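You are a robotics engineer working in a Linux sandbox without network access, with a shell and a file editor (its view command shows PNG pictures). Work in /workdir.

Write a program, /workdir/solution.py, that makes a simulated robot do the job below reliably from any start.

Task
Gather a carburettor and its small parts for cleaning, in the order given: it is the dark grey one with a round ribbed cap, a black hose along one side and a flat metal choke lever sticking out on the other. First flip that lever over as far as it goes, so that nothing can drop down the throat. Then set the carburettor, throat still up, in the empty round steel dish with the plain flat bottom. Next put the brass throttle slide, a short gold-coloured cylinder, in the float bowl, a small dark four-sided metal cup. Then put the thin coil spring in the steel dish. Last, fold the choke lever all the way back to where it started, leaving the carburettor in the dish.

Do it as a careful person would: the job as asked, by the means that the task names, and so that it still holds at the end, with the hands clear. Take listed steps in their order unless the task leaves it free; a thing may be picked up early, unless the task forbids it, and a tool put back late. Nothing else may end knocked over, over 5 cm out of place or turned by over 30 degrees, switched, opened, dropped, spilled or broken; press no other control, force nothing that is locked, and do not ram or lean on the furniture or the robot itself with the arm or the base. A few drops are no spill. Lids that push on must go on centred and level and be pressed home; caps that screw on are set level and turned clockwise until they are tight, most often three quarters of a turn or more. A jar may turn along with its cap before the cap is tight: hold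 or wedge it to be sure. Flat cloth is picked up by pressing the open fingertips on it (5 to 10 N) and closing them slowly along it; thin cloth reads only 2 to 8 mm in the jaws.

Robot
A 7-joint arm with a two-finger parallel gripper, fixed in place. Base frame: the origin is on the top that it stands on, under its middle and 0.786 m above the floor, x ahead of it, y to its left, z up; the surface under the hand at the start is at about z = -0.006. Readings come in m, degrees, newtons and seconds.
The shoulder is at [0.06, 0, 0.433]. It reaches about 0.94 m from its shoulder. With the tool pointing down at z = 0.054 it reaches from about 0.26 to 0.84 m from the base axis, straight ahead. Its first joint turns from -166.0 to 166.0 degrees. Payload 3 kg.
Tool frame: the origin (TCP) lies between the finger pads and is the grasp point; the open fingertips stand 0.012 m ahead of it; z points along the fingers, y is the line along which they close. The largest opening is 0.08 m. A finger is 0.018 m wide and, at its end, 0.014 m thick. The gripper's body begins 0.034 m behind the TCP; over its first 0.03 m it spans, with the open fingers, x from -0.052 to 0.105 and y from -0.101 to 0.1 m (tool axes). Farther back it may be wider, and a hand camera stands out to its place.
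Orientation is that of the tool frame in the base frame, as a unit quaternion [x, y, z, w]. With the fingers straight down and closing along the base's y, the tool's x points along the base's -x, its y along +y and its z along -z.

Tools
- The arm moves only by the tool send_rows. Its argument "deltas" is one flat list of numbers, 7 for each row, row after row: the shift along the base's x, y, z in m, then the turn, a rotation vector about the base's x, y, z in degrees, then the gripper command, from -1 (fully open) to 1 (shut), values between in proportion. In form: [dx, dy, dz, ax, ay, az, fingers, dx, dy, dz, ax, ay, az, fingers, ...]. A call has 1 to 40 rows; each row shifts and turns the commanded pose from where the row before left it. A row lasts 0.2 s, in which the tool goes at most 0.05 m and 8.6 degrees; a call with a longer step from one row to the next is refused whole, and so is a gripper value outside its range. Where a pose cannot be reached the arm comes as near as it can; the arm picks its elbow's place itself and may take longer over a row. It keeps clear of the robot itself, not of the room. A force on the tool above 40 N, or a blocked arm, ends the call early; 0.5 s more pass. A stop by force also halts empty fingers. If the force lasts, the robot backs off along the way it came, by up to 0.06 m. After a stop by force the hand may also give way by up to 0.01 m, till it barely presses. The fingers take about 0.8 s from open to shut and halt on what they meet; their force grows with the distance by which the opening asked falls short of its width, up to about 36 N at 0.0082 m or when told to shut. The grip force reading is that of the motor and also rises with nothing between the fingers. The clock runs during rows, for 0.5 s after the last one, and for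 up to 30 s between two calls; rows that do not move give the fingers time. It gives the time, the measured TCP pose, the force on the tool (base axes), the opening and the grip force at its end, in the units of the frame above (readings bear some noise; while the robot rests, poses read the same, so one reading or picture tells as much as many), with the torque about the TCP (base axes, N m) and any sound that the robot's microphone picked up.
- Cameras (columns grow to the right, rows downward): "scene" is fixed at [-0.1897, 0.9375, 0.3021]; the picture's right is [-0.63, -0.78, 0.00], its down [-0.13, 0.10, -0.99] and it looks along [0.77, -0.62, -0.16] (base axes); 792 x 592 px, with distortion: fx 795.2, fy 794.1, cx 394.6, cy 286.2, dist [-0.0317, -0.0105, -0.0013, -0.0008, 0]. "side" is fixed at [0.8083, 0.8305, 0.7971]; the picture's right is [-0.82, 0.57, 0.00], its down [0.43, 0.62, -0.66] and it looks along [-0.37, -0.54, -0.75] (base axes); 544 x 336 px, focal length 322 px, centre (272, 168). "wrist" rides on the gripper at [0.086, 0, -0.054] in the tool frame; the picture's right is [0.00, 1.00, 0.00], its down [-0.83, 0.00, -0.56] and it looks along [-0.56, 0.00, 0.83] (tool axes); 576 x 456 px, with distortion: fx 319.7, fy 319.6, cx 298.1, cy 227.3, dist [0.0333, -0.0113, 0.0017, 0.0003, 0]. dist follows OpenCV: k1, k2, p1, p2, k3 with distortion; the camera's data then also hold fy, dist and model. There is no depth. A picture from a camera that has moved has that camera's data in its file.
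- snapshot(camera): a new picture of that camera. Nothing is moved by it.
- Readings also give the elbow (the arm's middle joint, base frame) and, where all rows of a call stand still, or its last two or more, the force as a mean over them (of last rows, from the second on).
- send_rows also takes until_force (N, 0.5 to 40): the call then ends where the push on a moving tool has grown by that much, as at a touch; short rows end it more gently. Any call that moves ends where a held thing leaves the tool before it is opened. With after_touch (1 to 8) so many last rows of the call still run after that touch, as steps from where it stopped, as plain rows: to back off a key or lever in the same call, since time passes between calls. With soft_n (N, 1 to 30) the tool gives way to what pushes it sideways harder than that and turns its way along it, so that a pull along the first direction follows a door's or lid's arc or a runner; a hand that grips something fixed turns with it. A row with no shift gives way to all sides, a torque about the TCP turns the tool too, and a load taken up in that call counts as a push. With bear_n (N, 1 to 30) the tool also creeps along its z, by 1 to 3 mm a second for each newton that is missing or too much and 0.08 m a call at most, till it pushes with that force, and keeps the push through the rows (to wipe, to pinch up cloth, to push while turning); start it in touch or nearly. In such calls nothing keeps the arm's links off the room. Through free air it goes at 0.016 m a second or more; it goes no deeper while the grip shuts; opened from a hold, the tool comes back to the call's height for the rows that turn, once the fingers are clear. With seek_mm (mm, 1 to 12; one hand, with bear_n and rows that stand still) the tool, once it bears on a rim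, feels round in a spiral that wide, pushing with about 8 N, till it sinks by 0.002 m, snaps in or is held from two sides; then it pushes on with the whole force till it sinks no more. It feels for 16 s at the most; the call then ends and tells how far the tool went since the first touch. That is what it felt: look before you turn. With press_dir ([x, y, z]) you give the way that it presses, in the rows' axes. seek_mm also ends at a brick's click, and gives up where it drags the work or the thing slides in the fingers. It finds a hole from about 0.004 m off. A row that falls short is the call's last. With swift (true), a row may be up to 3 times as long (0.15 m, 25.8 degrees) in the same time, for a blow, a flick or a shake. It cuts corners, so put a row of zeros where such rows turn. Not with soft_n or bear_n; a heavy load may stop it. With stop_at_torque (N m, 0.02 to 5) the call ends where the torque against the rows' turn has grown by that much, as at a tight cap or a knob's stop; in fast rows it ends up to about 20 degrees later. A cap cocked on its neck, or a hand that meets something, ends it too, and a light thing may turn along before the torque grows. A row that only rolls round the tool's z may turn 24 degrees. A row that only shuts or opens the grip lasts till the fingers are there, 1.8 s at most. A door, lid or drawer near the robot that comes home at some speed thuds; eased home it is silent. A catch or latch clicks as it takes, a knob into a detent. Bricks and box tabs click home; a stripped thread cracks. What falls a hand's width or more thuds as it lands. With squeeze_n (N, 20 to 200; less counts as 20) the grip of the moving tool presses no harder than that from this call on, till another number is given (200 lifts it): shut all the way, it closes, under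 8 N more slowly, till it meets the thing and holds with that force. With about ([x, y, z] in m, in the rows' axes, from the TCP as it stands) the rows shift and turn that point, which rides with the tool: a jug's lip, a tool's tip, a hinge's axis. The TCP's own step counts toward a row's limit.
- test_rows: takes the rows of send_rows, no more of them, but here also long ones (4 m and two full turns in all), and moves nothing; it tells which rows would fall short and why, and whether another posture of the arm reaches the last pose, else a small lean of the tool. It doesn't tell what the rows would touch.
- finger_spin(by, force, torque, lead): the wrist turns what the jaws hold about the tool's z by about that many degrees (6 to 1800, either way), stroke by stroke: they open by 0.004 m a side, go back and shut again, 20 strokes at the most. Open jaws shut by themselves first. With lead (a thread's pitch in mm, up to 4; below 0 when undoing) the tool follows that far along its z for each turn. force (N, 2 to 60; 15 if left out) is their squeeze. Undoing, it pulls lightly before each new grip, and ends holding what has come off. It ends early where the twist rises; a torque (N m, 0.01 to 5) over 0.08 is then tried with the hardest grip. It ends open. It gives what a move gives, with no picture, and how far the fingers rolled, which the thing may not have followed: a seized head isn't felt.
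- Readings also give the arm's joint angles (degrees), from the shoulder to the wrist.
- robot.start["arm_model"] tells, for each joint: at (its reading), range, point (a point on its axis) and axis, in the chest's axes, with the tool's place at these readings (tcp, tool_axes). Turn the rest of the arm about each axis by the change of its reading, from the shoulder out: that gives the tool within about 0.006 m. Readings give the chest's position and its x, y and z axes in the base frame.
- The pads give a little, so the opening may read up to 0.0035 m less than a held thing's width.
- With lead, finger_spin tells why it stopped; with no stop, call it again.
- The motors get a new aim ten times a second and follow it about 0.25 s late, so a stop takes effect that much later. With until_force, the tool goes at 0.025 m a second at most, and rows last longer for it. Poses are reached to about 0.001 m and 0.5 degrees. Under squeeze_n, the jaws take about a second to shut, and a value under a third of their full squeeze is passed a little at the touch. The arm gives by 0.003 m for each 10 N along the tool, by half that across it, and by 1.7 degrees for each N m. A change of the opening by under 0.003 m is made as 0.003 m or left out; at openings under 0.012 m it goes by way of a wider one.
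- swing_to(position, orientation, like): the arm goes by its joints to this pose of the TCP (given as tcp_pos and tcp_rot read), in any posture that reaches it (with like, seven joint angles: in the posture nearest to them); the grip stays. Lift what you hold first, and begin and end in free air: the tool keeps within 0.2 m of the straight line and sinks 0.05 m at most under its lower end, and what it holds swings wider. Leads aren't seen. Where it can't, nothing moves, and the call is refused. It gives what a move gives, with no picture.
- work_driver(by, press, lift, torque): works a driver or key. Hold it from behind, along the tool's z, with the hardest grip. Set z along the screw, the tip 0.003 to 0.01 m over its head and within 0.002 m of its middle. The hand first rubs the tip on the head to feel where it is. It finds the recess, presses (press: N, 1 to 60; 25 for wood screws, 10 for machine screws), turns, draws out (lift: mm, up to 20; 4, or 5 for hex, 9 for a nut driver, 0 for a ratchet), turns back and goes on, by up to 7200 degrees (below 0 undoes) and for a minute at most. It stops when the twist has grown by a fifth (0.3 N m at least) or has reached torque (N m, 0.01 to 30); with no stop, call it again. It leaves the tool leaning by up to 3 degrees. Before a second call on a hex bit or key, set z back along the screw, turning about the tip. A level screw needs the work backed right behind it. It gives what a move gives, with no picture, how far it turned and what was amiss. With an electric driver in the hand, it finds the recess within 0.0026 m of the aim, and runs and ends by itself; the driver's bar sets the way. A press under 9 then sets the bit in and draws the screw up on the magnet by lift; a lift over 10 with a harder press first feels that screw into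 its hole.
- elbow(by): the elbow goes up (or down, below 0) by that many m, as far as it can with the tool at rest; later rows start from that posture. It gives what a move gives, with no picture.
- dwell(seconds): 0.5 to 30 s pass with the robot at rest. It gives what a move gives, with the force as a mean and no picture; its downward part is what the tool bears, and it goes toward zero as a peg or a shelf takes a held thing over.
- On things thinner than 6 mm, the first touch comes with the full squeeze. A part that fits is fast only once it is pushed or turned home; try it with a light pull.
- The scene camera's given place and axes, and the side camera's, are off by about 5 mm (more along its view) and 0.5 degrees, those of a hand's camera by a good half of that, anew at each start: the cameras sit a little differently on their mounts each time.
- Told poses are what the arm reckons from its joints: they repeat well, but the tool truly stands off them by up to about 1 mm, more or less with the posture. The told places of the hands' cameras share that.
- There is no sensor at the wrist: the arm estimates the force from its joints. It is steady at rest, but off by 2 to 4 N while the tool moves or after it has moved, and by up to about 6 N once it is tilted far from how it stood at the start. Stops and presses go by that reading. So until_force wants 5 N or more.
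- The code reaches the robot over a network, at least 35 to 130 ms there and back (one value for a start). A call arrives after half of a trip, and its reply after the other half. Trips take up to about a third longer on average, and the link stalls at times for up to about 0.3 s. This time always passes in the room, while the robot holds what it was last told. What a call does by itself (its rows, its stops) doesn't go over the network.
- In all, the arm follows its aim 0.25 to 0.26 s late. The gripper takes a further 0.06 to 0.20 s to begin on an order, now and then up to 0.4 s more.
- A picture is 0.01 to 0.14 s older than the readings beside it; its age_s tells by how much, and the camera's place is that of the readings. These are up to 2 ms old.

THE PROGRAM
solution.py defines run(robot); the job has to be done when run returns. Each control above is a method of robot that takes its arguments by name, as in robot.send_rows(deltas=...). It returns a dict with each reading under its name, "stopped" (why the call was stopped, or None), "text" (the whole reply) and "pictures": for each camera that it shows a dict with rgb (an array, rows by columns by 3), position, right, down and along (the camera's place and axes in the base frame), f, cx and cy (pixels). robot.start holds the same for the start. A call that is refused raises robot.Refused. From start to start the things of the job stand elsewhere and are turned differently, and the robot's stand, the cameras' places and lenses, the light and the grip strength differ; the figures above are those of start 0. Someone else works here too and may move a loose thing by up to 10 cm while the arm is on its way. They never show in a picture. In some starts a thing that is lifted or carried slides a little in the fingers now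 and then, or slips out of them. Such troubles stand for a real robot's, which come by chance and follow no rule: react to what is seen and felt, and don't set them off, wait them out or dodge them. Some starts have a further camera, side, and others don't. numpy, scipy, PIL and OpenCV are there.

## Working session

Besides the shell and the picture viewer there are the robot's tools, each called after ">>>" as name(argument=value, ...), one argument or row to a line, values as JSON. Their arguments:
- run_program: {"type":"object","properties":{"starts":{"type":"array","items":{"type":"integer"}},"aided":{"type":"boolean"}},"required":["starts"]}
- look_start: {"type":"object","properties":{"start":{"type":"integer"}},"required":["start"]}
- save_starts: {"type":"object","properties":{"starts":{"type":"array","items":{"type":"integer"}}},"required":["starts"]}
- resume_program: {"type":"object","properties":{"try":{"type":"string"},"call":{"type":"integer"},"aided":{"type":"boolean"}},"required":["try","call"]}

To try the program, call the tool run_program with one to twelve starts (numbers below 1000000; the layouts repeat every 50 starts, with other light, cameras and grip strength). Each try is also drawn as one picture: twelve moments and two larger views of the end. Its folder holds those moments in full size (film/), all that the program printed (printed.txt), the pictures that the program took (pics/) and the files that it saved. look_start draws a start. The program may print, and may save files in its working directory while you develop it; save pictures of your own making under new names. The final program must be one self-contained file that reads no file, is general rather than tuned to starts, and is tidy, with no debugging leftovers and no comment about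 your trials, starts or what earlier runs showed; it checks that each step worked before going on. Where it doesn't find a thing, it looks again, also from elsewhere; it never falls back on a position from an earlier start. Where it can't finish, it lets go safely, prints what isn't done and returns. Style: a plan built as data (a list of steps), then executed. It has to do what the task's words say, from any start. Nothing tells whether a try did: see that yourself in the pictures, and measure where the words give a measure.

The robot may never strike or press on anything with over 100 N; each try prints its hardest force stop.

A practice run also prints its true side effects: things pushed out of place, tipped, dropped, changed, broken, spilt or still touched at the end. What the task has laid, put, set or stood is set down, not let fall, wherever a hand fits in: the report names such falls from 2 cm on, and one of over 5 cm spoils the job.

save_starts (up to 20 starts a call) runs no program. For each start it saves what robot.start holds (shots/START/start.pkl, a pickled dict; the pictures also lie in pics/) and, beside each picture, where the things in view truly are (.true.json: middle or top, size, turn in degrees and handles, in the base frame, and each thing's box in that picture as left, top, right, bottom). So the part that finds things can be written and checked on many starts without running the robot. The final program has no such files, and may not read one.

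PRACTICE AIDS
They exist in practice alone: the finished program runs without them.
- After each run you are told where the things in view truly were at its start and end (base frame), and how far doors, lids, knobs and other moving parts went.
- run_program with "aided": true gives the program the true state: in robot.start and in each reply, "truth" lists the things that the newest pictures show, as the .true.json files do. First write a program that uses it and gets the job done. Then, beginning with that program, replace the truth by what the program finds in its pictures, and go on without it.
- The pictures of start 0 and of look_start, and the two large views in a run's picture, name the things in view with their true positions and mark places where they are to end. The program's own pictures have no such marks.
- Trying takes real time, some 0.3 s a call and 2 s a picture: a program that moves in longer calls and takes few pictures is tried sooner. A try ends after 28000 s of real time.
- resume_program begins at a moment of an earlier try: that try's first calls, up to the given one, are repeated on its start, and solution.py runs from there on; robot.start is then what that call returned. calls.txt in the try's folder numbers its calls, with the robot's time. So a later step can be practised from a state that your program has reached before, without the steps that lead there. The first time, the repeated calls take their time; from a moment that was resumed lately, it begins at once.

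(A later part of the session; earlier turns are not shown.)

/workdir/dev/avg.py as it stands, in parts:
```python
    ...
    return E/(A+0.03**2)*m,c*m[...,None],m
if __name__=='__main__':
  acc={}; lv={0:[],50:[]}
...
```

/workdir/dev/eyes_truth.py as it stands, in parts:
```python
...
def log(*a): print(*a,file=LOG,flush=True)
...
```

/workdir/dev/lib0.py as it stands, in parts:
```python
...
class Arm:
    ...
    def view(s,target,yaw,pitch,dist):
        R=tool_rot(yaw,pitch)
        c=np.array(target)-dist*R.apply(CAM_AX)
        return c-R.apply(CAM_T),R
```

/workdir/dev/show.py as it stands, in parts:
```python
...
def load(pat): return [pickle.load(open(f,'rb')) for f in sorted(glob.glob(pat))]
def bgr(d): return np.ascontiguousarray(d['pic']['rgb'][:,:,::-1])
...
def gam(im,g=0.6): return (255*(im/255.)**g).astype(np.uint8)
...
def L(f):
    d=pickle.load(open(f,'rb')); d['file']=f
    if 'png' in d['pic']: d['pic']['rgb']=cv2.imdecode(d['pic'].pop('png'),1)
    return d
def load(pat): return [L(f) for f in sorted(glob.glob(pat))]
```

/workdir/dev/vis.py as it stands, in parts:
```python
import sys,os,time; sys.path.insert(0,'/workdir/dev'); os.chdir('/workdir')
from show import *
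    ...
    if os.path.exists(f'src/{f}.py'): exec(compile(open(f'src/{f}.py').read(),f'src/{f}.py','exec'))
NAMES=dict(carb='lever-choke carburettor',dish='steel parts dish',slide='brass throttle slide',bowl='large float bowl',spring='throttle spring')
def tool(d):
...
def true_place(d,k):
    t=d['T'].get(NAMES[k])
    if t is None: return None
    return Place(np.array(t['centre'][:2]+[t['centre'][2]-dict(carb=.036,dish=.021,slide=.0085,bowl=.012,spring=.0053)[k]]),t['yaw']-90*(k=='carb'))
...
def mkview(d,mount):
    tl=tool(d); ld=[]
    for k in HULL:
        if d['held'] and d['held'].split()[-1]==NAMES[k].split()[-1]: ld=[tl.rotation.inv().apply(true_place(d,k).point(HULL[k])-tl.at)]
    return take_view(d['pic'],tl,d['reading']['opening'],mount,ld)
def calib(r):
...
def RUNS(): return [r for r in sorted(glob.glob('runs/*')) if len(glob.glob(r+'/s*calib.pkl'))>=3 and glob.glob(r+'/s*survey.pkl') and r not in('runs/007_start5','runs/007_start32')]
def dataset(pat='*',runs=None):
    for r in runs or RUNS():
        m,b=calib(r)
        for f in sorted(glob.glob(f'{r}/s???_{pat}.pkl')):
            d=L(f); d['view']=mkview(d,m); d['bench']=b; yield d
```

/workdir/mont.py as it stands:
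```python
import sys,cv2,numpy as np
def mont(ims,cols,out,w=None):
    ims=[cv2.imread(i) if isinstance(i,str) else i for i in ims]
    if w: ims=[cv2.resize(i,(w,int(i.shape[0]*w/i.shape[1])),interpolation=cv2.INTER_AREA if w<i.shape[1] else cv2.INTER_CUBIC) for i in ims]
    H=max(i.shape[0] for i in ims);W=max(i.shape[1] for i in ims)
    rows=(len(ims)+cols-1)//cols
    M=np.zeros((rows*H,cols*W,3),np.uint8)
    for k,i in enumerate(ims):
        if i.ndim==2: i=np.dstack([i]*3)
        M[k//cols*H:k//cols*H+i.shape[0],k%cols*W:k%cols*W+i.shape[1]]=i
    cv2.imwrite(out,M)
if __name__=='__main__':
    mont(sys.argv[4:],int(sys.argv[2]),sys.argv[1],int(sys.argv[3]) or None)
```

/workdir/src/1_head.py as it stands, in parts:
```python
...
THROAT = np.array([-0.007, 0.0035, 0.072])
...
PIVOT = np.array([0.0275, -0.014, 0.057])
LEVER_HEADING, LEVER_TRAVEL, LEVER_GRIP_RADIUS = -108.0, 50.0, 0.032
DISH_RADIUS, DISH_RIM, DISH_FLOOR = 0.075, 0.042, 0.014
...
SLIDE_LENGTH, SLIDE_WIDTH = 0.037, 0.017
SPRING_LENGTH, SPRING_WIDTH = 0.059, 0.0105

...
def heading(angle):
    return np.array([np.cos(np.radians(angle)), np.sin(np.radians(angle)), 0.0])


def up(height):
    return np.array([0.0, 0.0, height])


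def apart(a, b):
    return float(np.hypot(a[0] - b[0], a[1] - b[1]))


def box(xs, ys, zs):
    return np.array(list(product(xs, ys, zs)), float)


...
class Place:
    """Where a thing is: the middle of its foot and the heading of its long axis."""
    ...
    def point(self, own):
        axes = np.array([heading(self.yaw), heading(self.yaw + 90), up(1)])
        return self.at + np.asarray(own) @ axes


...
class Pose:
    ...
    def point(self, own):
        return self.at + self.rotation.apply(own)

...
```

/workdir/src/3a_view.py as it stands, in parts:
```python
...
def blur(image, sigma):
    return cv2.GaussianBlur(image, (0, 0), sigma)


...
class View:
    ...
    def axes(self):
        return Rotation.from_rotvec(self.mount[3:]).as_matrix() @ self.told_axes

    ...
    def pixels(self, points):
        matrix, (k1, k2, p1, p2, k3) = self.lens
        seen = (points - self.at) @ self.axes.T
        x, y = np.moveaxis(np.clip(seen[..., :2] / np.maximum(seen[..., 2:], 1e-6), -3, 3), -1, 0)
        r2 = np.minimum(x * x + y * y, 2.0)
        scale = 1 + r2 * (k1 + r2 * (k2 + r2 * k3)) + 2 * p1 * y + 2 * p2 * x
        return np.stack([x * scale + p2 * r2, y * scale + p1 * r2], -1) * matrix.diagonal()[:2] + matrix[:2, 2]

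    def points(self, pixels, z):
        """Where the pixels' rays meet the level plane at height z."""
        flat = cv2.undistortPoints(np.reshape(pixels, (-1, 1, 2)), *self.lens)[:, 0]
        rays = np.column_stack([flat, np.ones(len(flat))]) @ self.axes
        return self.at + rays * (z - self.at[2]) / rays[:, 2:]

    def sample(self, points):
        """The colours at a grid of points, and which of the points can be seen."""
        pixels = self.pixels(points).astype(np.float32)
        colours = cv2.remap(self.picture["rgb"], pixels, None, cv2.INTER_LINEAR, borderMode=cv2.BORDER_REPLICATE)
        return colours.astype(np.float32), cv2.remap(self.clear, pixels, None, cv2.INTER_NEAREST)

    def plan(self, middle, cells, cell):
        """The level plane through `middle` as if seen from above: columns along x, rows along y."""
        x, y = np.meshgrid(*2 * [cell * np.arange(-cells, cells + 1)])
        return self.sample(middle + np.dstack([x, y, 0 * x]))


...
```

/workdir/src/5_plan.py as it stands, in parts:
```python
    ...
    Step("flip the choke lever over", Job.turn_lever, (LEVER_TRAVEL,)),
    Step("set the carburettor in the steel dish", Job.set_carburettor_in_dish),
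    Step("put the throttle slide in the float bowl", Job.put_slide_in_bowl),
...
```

View /workdir/v/a.png

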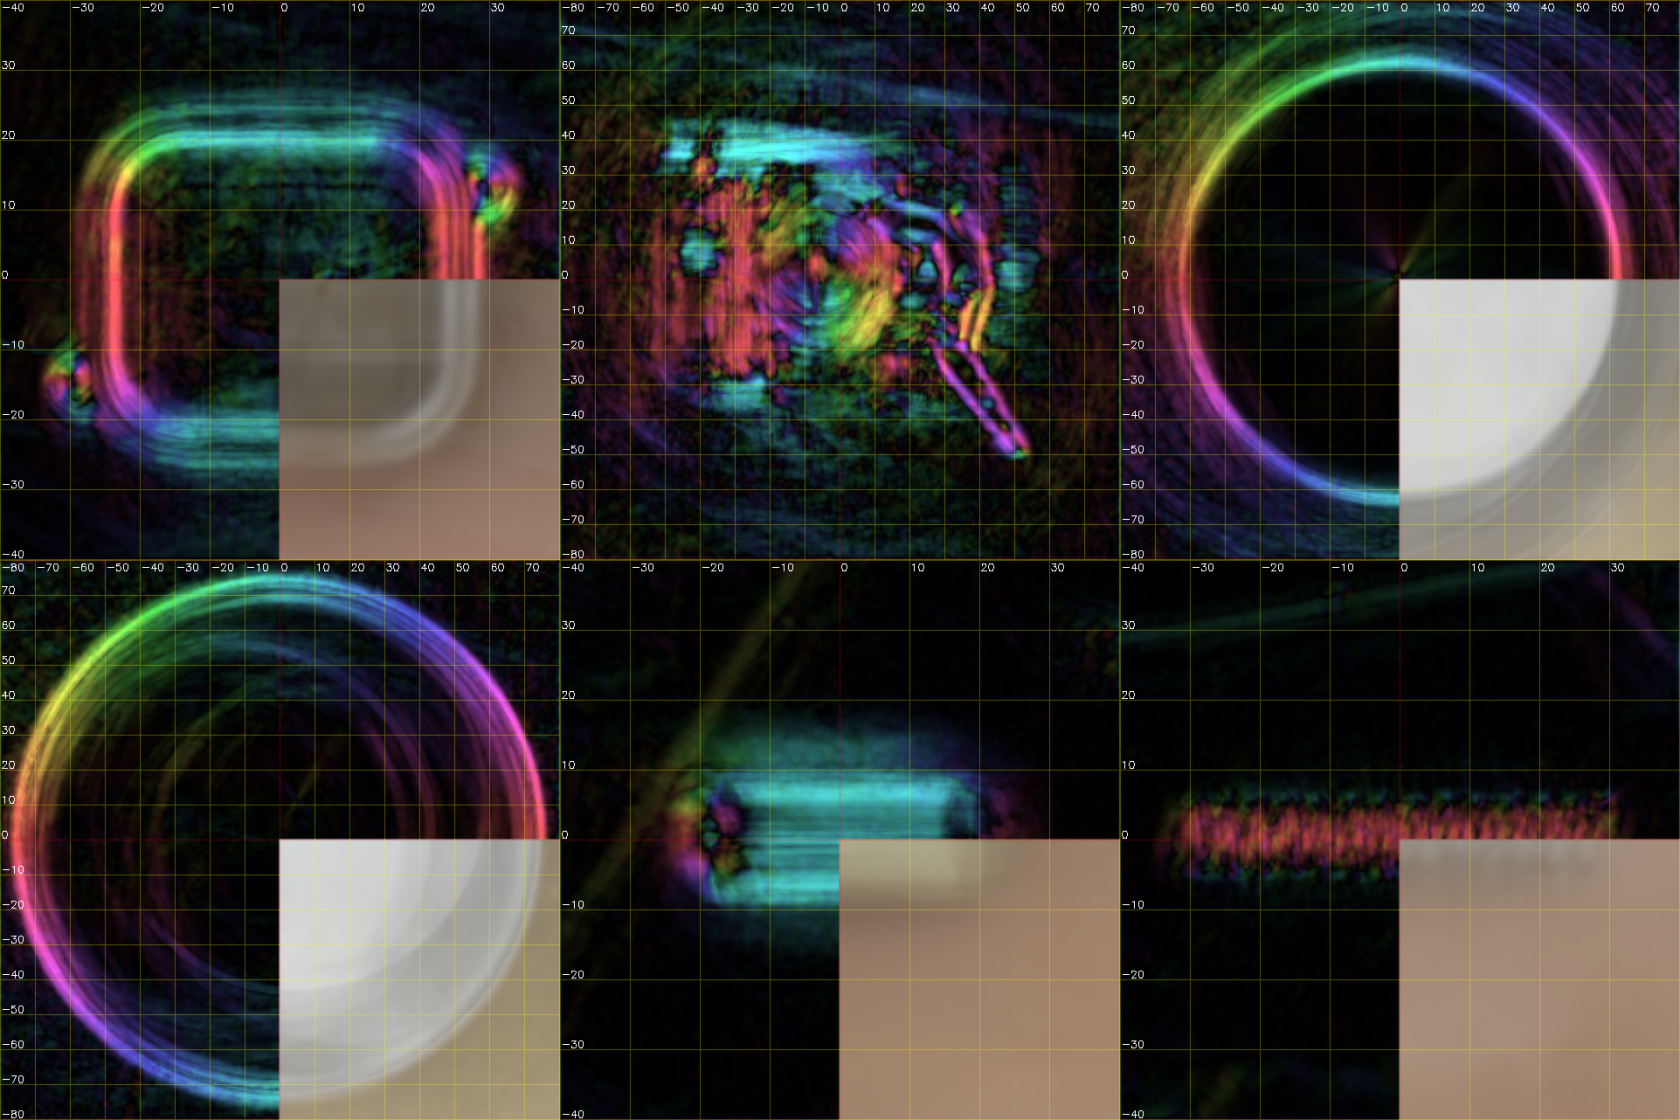

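```bash
cd /workdir && sed -i 's/^PIVOT = .*/PIVOT = np.array([0.0275, -0.0143, 0.057])/; s/= -108.0, 50.0, 0.032/= -106.0, 50.0, 0.032/; s/^THROAT = .*/THROAT = np.array([-0.0065, 0.0035, 0.072])/; s/^from scipy.optimize.*/from scipy.fft import fft2, ifft2, next_fast_len\nfrom scipy.optimize import least_squares/' src/1_head.py && cat > src/3b_models.py <<'E'

# ---------------------------------------------------------------- how the things look

@dataclass(frozen=True)
class Mark:
    """Points of a thing at which a cue is expected, or, with a weight below 0, not expected."""
    cue: str
    weight: float
    spots: np.ndarray        # x + iy in the thing's own frame
    heights: np.ndarray
    normals: np.ndarray      # x + iy across the edge, for the cue "edge"

    def factors(self, yaw):
        turned = (self.normals * np.exp(1j * np.radians(yaw))).conj() ** 2
        return self.weight / len(self.spots) * (turned if self.cue == "edge" else abs(turned))


def outline(weight, height_mm, *lines_mm, cue="edge"):
    """A mark along level lines, each given by its corners."""
    spots, normals = [], []
    for line in lines_mm:
        for a, b in zip(line, line[1:]):
            count = int(np.ceil(abs(b - a) / 2))
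            spots += [a + (b - a) * (step + 0.5) / count for step in range(count)]
            normals += [1j * (b - a) / abs(b - a)] * count
    return Mark(cue, weight, np.array(spots) / 1000, np.full(len(spots), height_mm / 1000), np.array(normals))


def patch(cue, weight, height_mm, xs_mm, ys_mm, normal=1, radius_mm=0.0):
    """A mark on a grid, which arches over a cylinder along x if that has a radius."""
    x, y, _ = box(xs_mm, ys_mm, (0,)).T
    heights = height_mm + np.sqrt(np.maximum(0.0, radius_mm ** 2 - y ** 2))
    return Mark(cue, weight, (x + 1j * y) / 1000, heights / 1000, np.full(len(x), normal, complex))


def circle(radius, middle=0j):
    return middle + radius * np.exp(2j * np.pi * np.linspace(0, 1, int(radius) + 12))


def rounded(half_x, half_y, radius):
    quarter = complex(half_x - radius, half_y - radius) + radius * np.exp(0.5j * np.pi * np.linspace(0, 1, 6))
    half = np.append(quarter, -quarter.conj()[::-1])
    return np.concatenate([half, -half, half[:1]])


@dataclass(frozen=True, eq=False)
class Thing:
    name: str
    period: int              # the turn after which it looks the same; 0 if it is round
    marks: tuple


RING = complex(*THROAT[:2]) * 1000
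CARBURETTOR = Thing("carburettor", 360, (
    outline(0.3, 72, circle(15.7, RING), circle(12.2, RING)),
    outline(0.15, 62, (-49 + 40.5j, -20 + 41j, -5 + 38.5j), (-49 + 33j, -20 + 34j)),
    outline(0.25, 57, (38 + 20j, 43 + 8j, 44 - 2j, 37 - 26j), (39 - 4j, 33 - 25j), (28.5 + 10j, 31 - 2j),
            (14 + 21j, 27 + 16j), (9 - 2j, 0 - 24j)),
    outline(0.2, 52, (-34 - 26j, -34 + 24j), (-27 - 26j, -27 + 24j), (-37 - 33j, -21 - 33j), (-8 + 27j, 12 + 27j)),
    patch("edge", 0.1, 30, (51, 54, 57), range(-12, 20, 2), 1j, 18),
    patch("grey", 0.2, 45, range(-44, 57, 10), range(-15, 22, 9)),
))
LEVER = outline(1.0, 57, (8 + 4.4j, 41 + 1.9j), (8 - 4.4j, 41 - 1.9j))
DISH = Thing("steel dish", 0, (
    outline(0.6, 42, circle(74.5), circle(70.5)),
    outline(0.3, 14, circle(62.5)),
    outline(0.2, 28, circle(20), circle(45), cue="grey"),
    outline(-0.2, 42, circle(81)),
))
BOWL = Thing("float bowl", 180, (
    outline(0.5, 24, rounded(23.3, 20.5, 9)),
    outline(0.3, 24, rounded(28, 25.3, 13)),
    outline(0.15, 24, circle(2, 30.3 + 14j), circle(2, -30.3 - 14j)),
    outline(0.15, 24, rounded(19, 16, 6), cue="dark"),
    outline(-0.15, 20, rounded(42, 40, 20), cue="busy"),
    outline(0.1, 24, rounded(25.6, 23, 11), cue="grey"),
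))
SLIDE = Thing("throttle slide", 180, (
    patch("edge", 0.7, 8.5, range(-15, 16, 3), range(-8, 9), 1j, 8.5),
    patch("edge", -0.4, 8.5, (-30, -26, -22, -19, 19, 22, 26, 30), range(-8, 9, 2), 1j, 8.5),
    patch("edge", 0.15, 8.5, (-18.3, 18.3), range(-5, 6), 1, 8.5),
    patch("brass", 0.3, 8.5, range(-15, 16, 3), range(-6, 7, 2), 1, 8.5),
    patch("busy", -0.3, 8.5, range(-15, 16, 3), (-18, -14, 14, 18)),
))
SPRING = Thing("spring", 180, (
    patch("edge", 0.5, 5, range(-29, 30), (-3, -1, 1, 3)),
    patch("busy", 0.7, 5, range(-29, 30), (-4, -2, 0, 2, 4)),
    patch("busy", -0.5, 5, range(-28, 29, 2), (-12, -9, 9, 12)),
    patch("busy", -0.2, 5, (-40, -37, -34, 34, 37, 40), (-4, -2, 0, 2, 4)),
))


@dataclass(frozen=True)
class Sighting:
    place: Place
    score: float


def ramp(value, low, high):
    return np.clip((value - low) / (high - low), 0, 1)


class Overhead:
    """A view redrawn as if the camera had looked straight down, and the cues in it."""

    def __init__(self, view, bench):
        self.foot, self.eye, self.bench = complex(*view.at[:2]), view.at[2], bench
        self.cell = max(0.0004, (self.eye - bench) / 280)
        self.cells = int(1.8 * (self.eye - bench) / self.cell)
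        colours, clear = view.plan(np.append(view.at[:2], bench), self.cells, self.cell)
        column, row, columns, rows = cv2.boundingRect(clear)
        self.corner = self.foot + self.cell * complex(column - self.cells, row - self.cells)
        colours, clear = (layer[row:row + rows, column:column + columns] for layer in (colours, clear))
        clear = cv2.erode(clear, np.ones((5, 5), np.uint8)).astype(np.float32)
        light = blur(np.log(colours + 12), 0.6)
        dx, dy = cv2.Scharr(light, -1, 1, 0, scale=1 / 32), cv2.Scharr(light, -1, 0, 1, scale=1 / 32)
        xx, xy, yy = (blur(cv2.transform(a * b, np.full((1, 3), 1 / 3)), 0.6) for a, b in ((dx, dx), (dx, dy), (dy, dy)))
        red, green, blue = cv2.split(blur(light, 1.0))
        energy = xx + yy + 0.035 ** 2
        cues = {"edge": np.dstack([xx - yy, 2 * xy]) / energy[..., None],
                "busy": (xx + yy) / energy,
                "grey": ramp(abs(red - blue), 0.45, 0.2),
                "dark": ramp(red - np.median(red[::4, ::4][clear[::4, ::4] > 0]), -0.2, -0.7),
                "brass": ramp(green - blue, 0.15, 0.3) * ramp((red - green) / np.maximum(green - blue, 0.01), 1.0, 0.5),
                "clear": clear}
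        self.cues = {name: (cue.T * clear.T).T for name, cue in cues.items()}
        self.pooled = {}

    def read(self, cue, spots, heights, spread):
        """A cue, smoothed over `spread`, at a grid of points given as x + iy and z."""
        if (cue, spread) not in self.pooled:
            self.pooled[cue, spread] = blur(self.cues[cue], spread / self.cell)
        on_bench = self.foot + (spots - self.foot) * (self.eye - self.bench) / (self.eye - heights)
        cells = ((on_bench - self.corner) / self.cell).astype(np.complex64)
        values = cv2.remap(self.pooled[cue, spread], cells.real.copy(), cells.imag.copy(), cv2.INTER_LINEAR)
        return values.view(np.complex64)[..., 0] if cue == "edge" else values

    def parts(self, marks, middles, yaws, z, spread):
        for mark in marks:
            spots = middles[:, None] + mark.spots * np.exp(1j * np.radians(yaws))[:, None]
            values = self.read(mark.cue, spots, z + mark.heights, spread)
            seen = self.read("clear", spots, z + mark.heights, spread).mean(1)
            yield (values * mark.factors(yaws[:, None])).real.sum(1) / np.maximum(seen, 0.7)

    def refine(self, thing, place):
        """The best fit of the thing near a place."""
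        pose = np.array([*place.at[:2], place.yaw])
        steps = box(range(-2, 3), range(-2, 3), range(-2, 3) if thing.period else (0,))
        for step in (0.0012, 0.0006, 0.0003, 0.00015):
            x, y, yaw = (pose + steps * [step, step, 2200 * step]).T
            scores = sum(self.parts(thing.marks, x + 1j * y, yaw, place.at[2], 0.0006))
            best = scores.argmax()
            pose = np.array([x[best], y[best], yaw[best]])
        return Sighting(Place(np.append(pose[:2], place.at[2]), pose[2]), scores[best])

    def search(self, thing, around, radius, count=4):
        """The best fits of the thing standing as high as `around` and within `radius` of it."""
        cell = 0.0025
        size = next_fast_len(int(2 * (radius + 0.085) / cell))
        x, y = np.meshgrid(*2 * [cell * (np.arange(size) - size // 2)])
        grid = complex(*around[:2]) + x + 1j * y
        spectra = [fft2(self.read(mark.cue, grid, around[2] + mark.heights.mean(), 0.0013)) for mark in thing.marks]
        yaws, scores = range(0, thing.period or 1, 9), []
        for yaw in yaws:
            total = 0
            for mark, spectrum in zip(thing.marks, spectra):
                offsets = np.round(-mark.spots * np.exp(1j * np.radians(yaw)) / cell)
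                kernel = np.zeros((size, size), np.complex64)
                np.add.at(kernel, (offsets.imag.astype(int), offsets.real.astype(int)), mark.factors(yaw))
                total = total + spectrum * fft2(kernel)
            scores.append(ifft2(total).real)
        best, turn = np.max(scores, 0) - (np.hypot(x, y) > radius), np.argmax(scores, 0)
        sightings = []
        for _ in range(count):
            peak = np.unravel_index(best.argmax(), best.shape)
            best[abs(grid - grid[peak]) < 0.012] = -1
            at = np.array([grid[peak].real, grid[peak].imag, around[2]])
            sightings.append(self.refine(thing, Place(at, yaws[turn[peak]])))
        return sorted(sightings, key=lambda sighting: -sighting.score)
E
cat > dev/ev.py <<'E'
import sys; sys.path.insert(0,'/workdir/dev')
from vis import *
from multiprocessing import Pool
cv2.setNumThreads(1)
TH=dict(carb=CARBURETTOR,dish=DISH,bowl=BOWL,slide=SLIDE,spring=SPRING)
def work(a):
    r,keys=a; out=[]
    for d in dataset(runs=[r]):
        v=d['view']; o=Overhead(v,d['bench']); H=v.at[2]-d['bench']
        mid=v.points(np.array([[288.,228.]]),d['bench'])[0]
        for k in keys:
            if d['held'] and d['held'].split()[-1]==NAMES[k].split()[-1]: continue
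            tp=true_place(d,k); z=d['bench']; raised=tp is not None and tp.at[2]-z>0.004 or (k=='slide' and tp and true_place(d,'bowl') and apart(tp.at,true_place(d,'bowl').at)<0.02)
            if raised: z+=0.0035 if k=='slide' else 0.014
            vis=0
            if tp is not None:
                m=TH[k].marks[0]; vis=o.read('clear',(complex(*tp.at[:2])+m.spots*np.exp(1j*np.radians(tp.yaw)))[None],z+m.heights,0.0006).mean()
            ss=o.search(TH[k],np.append(mid[:2],z),min(0.42,1.3*H)); hit=False
            base=dict(k=k,file=d['file'],vis=vis,raised=bool(raised),tag=d['tag'],held=d['held'],carb_in=true_place(d,'carb') is not None and true_place(d,'carb').at[2]-d['bench']>0.006)
            for s in ss:
                e=np.inf if tp is None else apart(s.place.at,tp.at); per=TH[k].period
                ey=(s.place.yaw-tp.yaw+per/2)%per-per/2 if per and tp else 0
                f=[p[0]/m.weight for p,m in zip(o.parts(TH[k].marks,np.array([complex(*s.place.at[:2])]),np.array([s.place.yaw]),z,0.0006),TH[k].marks)]
                pos=e<0.012 and abs(ey)<20
                if hit and e<0.05: continue
                dl=(s.place.at-tp.at) if tp else np.zeros(3)
                out.append(dict(base,pos=pos,e=e,ey=ey,score=s.score,f=f,place=(s.place.at,s.place.yaw),dist=np.linalg.norm(v.at-s.place.at),own=(dl@heading(tp.yaw),dl@heading(tp.yaw+90)) if tp else None)); hit|=pos
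            if not hit and vis>0.9: out.append(dict(base,pos=None,dist=np.linalg.norm(v.at-tp.at),place=(tp.at,tp.yaw),score=0))
    return out
def report(R,k):
    R=[x for x in R if x['k']==k]
    for lo,hi in((0,0.29),(0.29,0.42),(0.42,0.7)):
        S=[x for x in R if lo<x['dist']<=hi]; P=[x for x in S if x['pos'] and x['vis']>0.9]; N=sorted([x['score'] for x in S if x['pos'] is not None and not x['pos']])
        if not P: continue
        sc=np.array([x['score'] for x in P]); e=np.array([x['e'] for x in P])*1e3; ey=np.abs([x['ey'] for x in P])
        print(f"{k} <{hi}: n={len(P)} miss={sum(x['pos'] is None for x in S)} score {np.round(np.percentile(sc,[0,5,50]),2)} neg top {np.round(N[-1:-12:-5],2)} err {np.round(np.percentile(e,[50,95,100]),1)} yaw {np.round(np.percentile(ey,[50,95,100]),1)} bias {np.round(1e3*np.mean([x['own'] for x in P],0),1)} {np.mean([x['ey'] for x in P]):.1f}")
if __name__=='__main__':
    keys=sys.argv[1].split(','); t0=time.time()
    with Pool(2) as p: R=sum(p.map(work,[(r,keys) for r in RUNS()],1),[])
    for k in keys: pickle.dump([x for x in R if x['k']==k],open(f'dev/ev_{k}.pkl','wb')); report(R,k)
    print(round(time.time()-t0),'s')
E
python3 dev/ev.py carb,dish,bowl,slide,spring
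```

```text
carb <0.29: n=121 miss=0 score [0.55 0.75 0.83] neg top [0.46 0.4  0.37] err [0.9 2.3 2.8] yaw [0.6 2.  4.7] bias [-0.1  0.3] 0.2
carb <0.42: n=23 miss=0 score [0.57 0.67 0.93] neg top [0.56 0.46 0.45] err [1.1 3.4 3.8] yaw [0.7 3.5 4.3] bias [-0.1  0.3] -0.6
carb <0.7: n=18 miss=0 score [0.56 0.69 0.78] neg top [0.61 0.57 0.56] err [1.  2.9 4.7] yaw [ 1.6 11.  12.4] bias [-0.  -0.3] -1.7
dish <0.29: n=44 miss=0 score [0.66 0.68 0.74] neg top [0.35 0.32 0.32] err [1.4 2.4 3.3] yaw [0. 0. 0.] bias [-0.1 -0. ] 0.0
dish <0.42: n=11 miss=0 score [0.68 0.69 0.81] neg top [0.42 0.37 0.36] err [2.8 4.  4.1] yaw [0. 0. 0.] bias [-1.5  0.4] 0.0
dish <0.7: n=8 miss=0 score [0.71 0.71 0.78] neg top [0.49 0.43 0.42] err [2.2 3.8 4.2] yaw [0. 0. 0.] bias [-0.6  0.9] 0.0
bowl <0.29: n=24 miss=0 score [0.83 0.84 0.87] neg top [0.59 0.58 0.57] err [0.7 1.3 1.4] yaw [0.3 1.4 1.4] bias [-0.1 -0.5] 0.5
bowl <0.42: n=28 miss=0 score [0.75 0.77 0.84] neg top [0.65 0.61 0.58] err [1.3 3.7 3.9] yaw [0.6 1.6 1.7] bias [-0.5 -0.7] 0.7
bowl <0.7: n=33 miss=1 score [0.7  0.72 0.8 ] neg top [0.63 0.54 0.52] err [1.3 2.3 2.5] yaw [0.4 2.  2.4] bias [-0.8  0.4] 0.5
slide <0.29: n=37 miss=0 score [0.69 0.7  0.83] neg top [0.61 0.56 0.55] err [1.4 3.5 4.7] yaw [0.7 3.  3.3] bias [0.2 0.3] -0.4
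slide <0.42: n=42 miss=0 score [0.61 0.61 0.73] neg top [0.76 0.66 0.64] err [1.6 4.5 4.8] yaw [1.  2.7 3.3] bias [0.9 0.3] 0.0
slide <0.7: n=21 miss=3 score [0.54 0.55 0.69] neg top [0.75 0.65 0.62] err [2.5 6.3 6.5] yaw [1.7 4.3 4.3] bias [ 0.2 -0.1] -0.4
spring <0.29: n=35 miss=20 score [0.35 0.36 0.6 ] neg top [0.59 0.5  0.46] err [1.8 3.6 5.7] yaw [0.7 2.8 7.7] bias [-0.7  0.6] 0.2
spring <0.42: n=25 miss=6 score [0.38 0.39 0.55] neg top [0.57 0.51 0.5 ] err [3.4 5.9 7. ] yaw [1.  2.3 2.7] bias [-2.   0.5] -0.6
spring <0.7: n=5 miss=11 score [0.37 0.39 0.48] neg top [0.64 0.55 0.53] err [2.4 4.6 4.8] yaw [0.9 1.9 2. ] bias [-0.   1.2] -0.1
129 s
```

```bash
cd /workdir && cat > dev/crops.py <<'E'
import sys; sys.path.insert(0,'/workdir/dev')
from vis import *
def tile(x,half=0.05,w=160):
    d=L(x['file']); v=mkview(d,calib(os.path.dirname(x['file']))[0]); at=x['place'][0]
    u=v.pixels(at+up(0.008)); r=half*320/((at-v.at)@v.axes[2]); k=w/2/r
    im=cv2.warpAffine(gam(bgr(d),0.75),np.array([[k,0,w/2-k*u[0]],[0,k,w/2-k*u[1]]]),(w,w),flags=cv2.INTER_CUBIC)
    cv2.putText(im,f"{x['score']:.2f} {x['dist']:.2f} {x['file'].split('start')[1][:7].replace('/s0','/')}",(1,11),0,0.38,(0,255,0) if x['pos'] else (0,255,255) if x['pos'] is None else (255,255,255)); return im
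if __name__=='__main__':
    k=sys.argv[1]; dmax=float(sys.argv[2]); n1,n2=int(sys.argv[3]),int(sys.argv[4]); R=[x for x in pickle.load(open(f'dev/ev_{k}.pkl','rb')) if x['dist']<dmax and (len(sys.argv)<6 or eval(sys.argv[5]))]
    P=sorted([x for x in R if (x['pos'] or x['pos'] is None) and x['vis']>0.9],key=lambda x:x['score'])[:n1]
    N=sorted([x for x in R if x['pos'] is not None and not x['pos']],key=lambda x:-x['score'])[:n2]
    mont([tile(x,0.1 if k in('carb','dish') else 0.05) for x in P+N],12,'v/a.png')
E
python3 dev/crops.py spring 0.42 48 12
```

```text
(no output)
```

View /workdir/v/a.png

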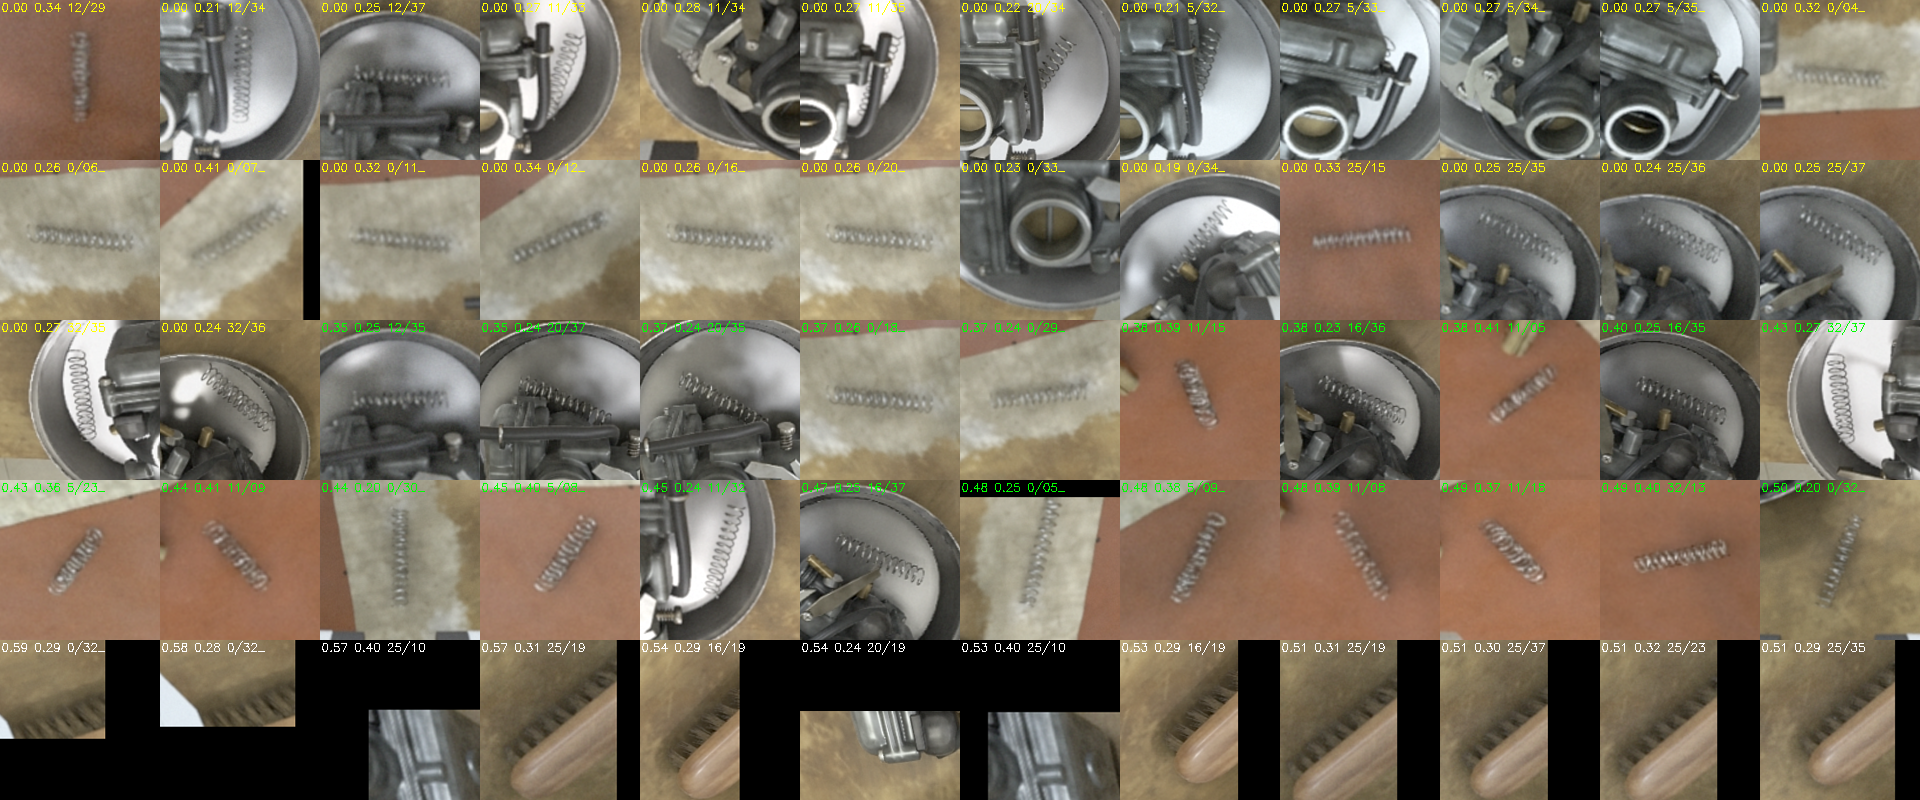

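```bash
cd /workdir && python3 - <<'E'
import sys; sys.path.insert(0,'/workdir/dev')
from vis import *
R=[x for x in pickle.load(open('dev/ev_spring.pkl','rb')) if (x['pos'] or x['pos'] is None) and x['vis']>0.9 and not x['raised']]
per=np.array([2.4,3,3.5,4,4.3,4.5,4.6,4.7,4.8,4.9,5,5.1,5.3,5.6,6,7,9]); A={}
for x in R:
    d=L(x['file']); v=mkview(d,calib(os.path.dirname(x['file']))[0]); pl=true_place(d,'spring')
    X,Y=np.meshgrid(np.arange(-30,30,0.25),np.arange(-5,5.1,0.5)); c,m=v.sample(pl.point(np.dstack([X,Y,0*X+5.3])/1e3))
    g=np.log(c.mean(2)+12); g-=cv2.GaussianBlur(g,(0,0),16,sigmaY=0.01)
    S=np.sqrt((abs(g@np.exp(2j*np.pi*X[0][:,None]/per))**2).mean(0))/120
    A.setdefault(min(int(x['dist']*20),10),[]).append(S)
print(per)
for k in sorted(A): print(k/20,len(A[k]),(np.mean(A[k],0)*1e3).round().astype(int),'min',(np.min(A[k],0)[8]*1e3).round())
E
```

```text
[2.4 3.  3.5 4.  4.3 4.5 4.6 4.7 4.8 4.9 5.  5.1 5.3 5.6 6.  7.  9. ]
0.15 4 [ 31  25  27  33  90 165 189 185 152 103  57  37  42  38  41  34  23] min 109.0
0.2 16 [ 17  14  20  28  60 153 174 163 128  84  50  38  38  37  31  35  28] min 43.0
0.25 8 [  9  10  15  20  45 117 134 127 100  65  38  29  27  34  33  28  26] min 65.0
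0.3 12 [  5  10  12  21  43  95 103  95  73  47  26  23  32  25  28  26  35] min 34.0
0.35 12 [  6  10  13  22  38  94 103  93  71  46  34  34  32  36  38  47  38] min 31.0
0.4 9 [  8   8  13  18  35 100 110  98  70  43  32  35  30  41  33  31  29] min 28.0
0.45 7 [ 4  6  9 11 26 61 64 54 35 20 18 21 21 33 21 33 34] min 13.0
0.5 6 [ 2  7 11  8 14 39 42 36 24 14 13 15 15 25 21 22 32] min 2.0
```

```bash
cd /workdir && python3 dev/crops.py slide 0.5 24 24 && cp v/a.png v/b.png && python3 - <<'E'
def sub(f,a,b):
    s=open(f).read(); assert a in s,(f,a); open(f,'w').write(s.replace(a,b))
f='src/3b_models.py'
sub(f,'''    patch("edge", 0.5, 5, range(-29, 30), (-3, -1, 1, 3)),
    patch("busy", 0.7, 5, range(-29, 30), (-4, -2, 0, 2, 4)),
    patch("busy", -0.5, 5, range(-28, 29, 2), (-12, -9, 9, 12)),
    patch("busy", -0.2, 5, (-40, -37, -34, 34, 37, 40), (-4, -2, 0, 2, 4)),''',
'''    patch("coil", 1.0, 5, range(-26, 27, 2), (-4, -2, 0, 2, 4)),
    patch("coil", -0.4, 5, range(-26, 27, 2), (-12, -9, 9, 12)),
    patch("busy", 0.4, 5, range(-29, 30), (-4, -2, 0, 2, 4)),
    patch("busy", -0.3, 5, range(-28, 29, 2), (-10, -8, 8, 10)),
    patch("busy", -0.1, 5, (-37, -35, -33, 33, 35, 37), (-4, -2, 0, 2, 4)),''')
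sub(f,'turned if self.cue == "edge" else','turned if self.cue in ("edge", "coil") else')
sub(f,'across the edge, for the cue "edge"','across an edge, or along a coil')
sub(f,'if cue == "edge" else values','if values.ndim == 3 else values')
sub(f,'''        if (cue, spread) not in self.pooled:
''','''        if cue == "coil" and cue not in self.cues:
            self.cues[cue] = coil_cue(self.light, self.cell) * self.cues["clear"][..., None]
        if (cue, spread) not in self.pooled:
''')
sub(f,"        self.pooled = {}\n","        self.light, self.pooled = light.mean(2), {}\n")
sub(f,'class Overhead:','''def coil_cue(light, cell):
    """How purely the brightness ripples at the spring's pitch, with the ripple's doubled direction."""
    mm = cv2.resize(light, None, fx=cell / 0.001, fy=cell / 0.001, interpolation=cv2.INTER_AREA)
    detail = mm - blur(mm, 1.5)
    spectrum = fft2(detail / np.sqrt(blur(detail ** 2, 2.0) + 0.01 ** 2), [next_fast_len(n) for n in mm.shape])
    waves = (fftfreq(spectrum.shape[1]) + 1j * fftfreq(spectrum.shape[0])[:, None]).astype(np.complex64)
    cue = np.zeros(mm.shape, np.complex64)
    for direction in np.exp(1j * np.radians(range(0, 180, 15))).astype(np.complex64):
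        off = waves / direction - 0.001 / SPRING_PITCH
        band = np.exp(-2 * np.pi ** 2 * np.minimum((8 * off.real) ** 2 + (1.3 * off.imag) ** 2, 1))
        strength = 2 * abs(ifft2(spectrum * band)[:mm.shape[0], :mm.shape[1]]) ** 2
        cue = np.where(strength > abs(cue), strength * direction ** 2, cue)
    return cv2.resize(np.dstack([cue.real, cue.imag]), light.shape[::-1])


class Overhead:''')
sub('src/1_head.py','import fft2, ifft2','import fft2, fftfreq, ifft2')
sub('src/1_head.py','SPRING_LENGTH, SPRING_WIDTH = 0.059, 0.0105','SPRING_LENGTH, SPRING_WIDTH, SPRING_PITCH = 0.059, 0.0105, 0.00462')
E
python3 dev/ev.py spring; python3 dev/crops.py spring 0.45 36 12; python3 mont.py v/a.png 1 0 v/a.png v/b.png
```

```text
spring <0.29: n=48 miss=7 score [0.18 0.24 0.43] neg top [0.48 0.21 0.19] err [ 1.7  4.6 11.6] yaw [1.  3.9 9.6] bias [-0.3  0.5] 0.6
spring <0.42: n=33 miss=0 score [0.2  0.24 0.45] neg top [0.61 0.25 0.24] err [ 2.9  6.6 10.1] yaw [1.  4.2 5.3] bias [-0.6  0.5] 0.2
spring <0.7: n=11 miss=6 score [0.25 0.26 0.39] neg top [0.4  0.29 0.28] err [3.  5.1 5.3] yaw [1.  4.8 7.3] bias [0.  0.8] -0.2
54 s
```

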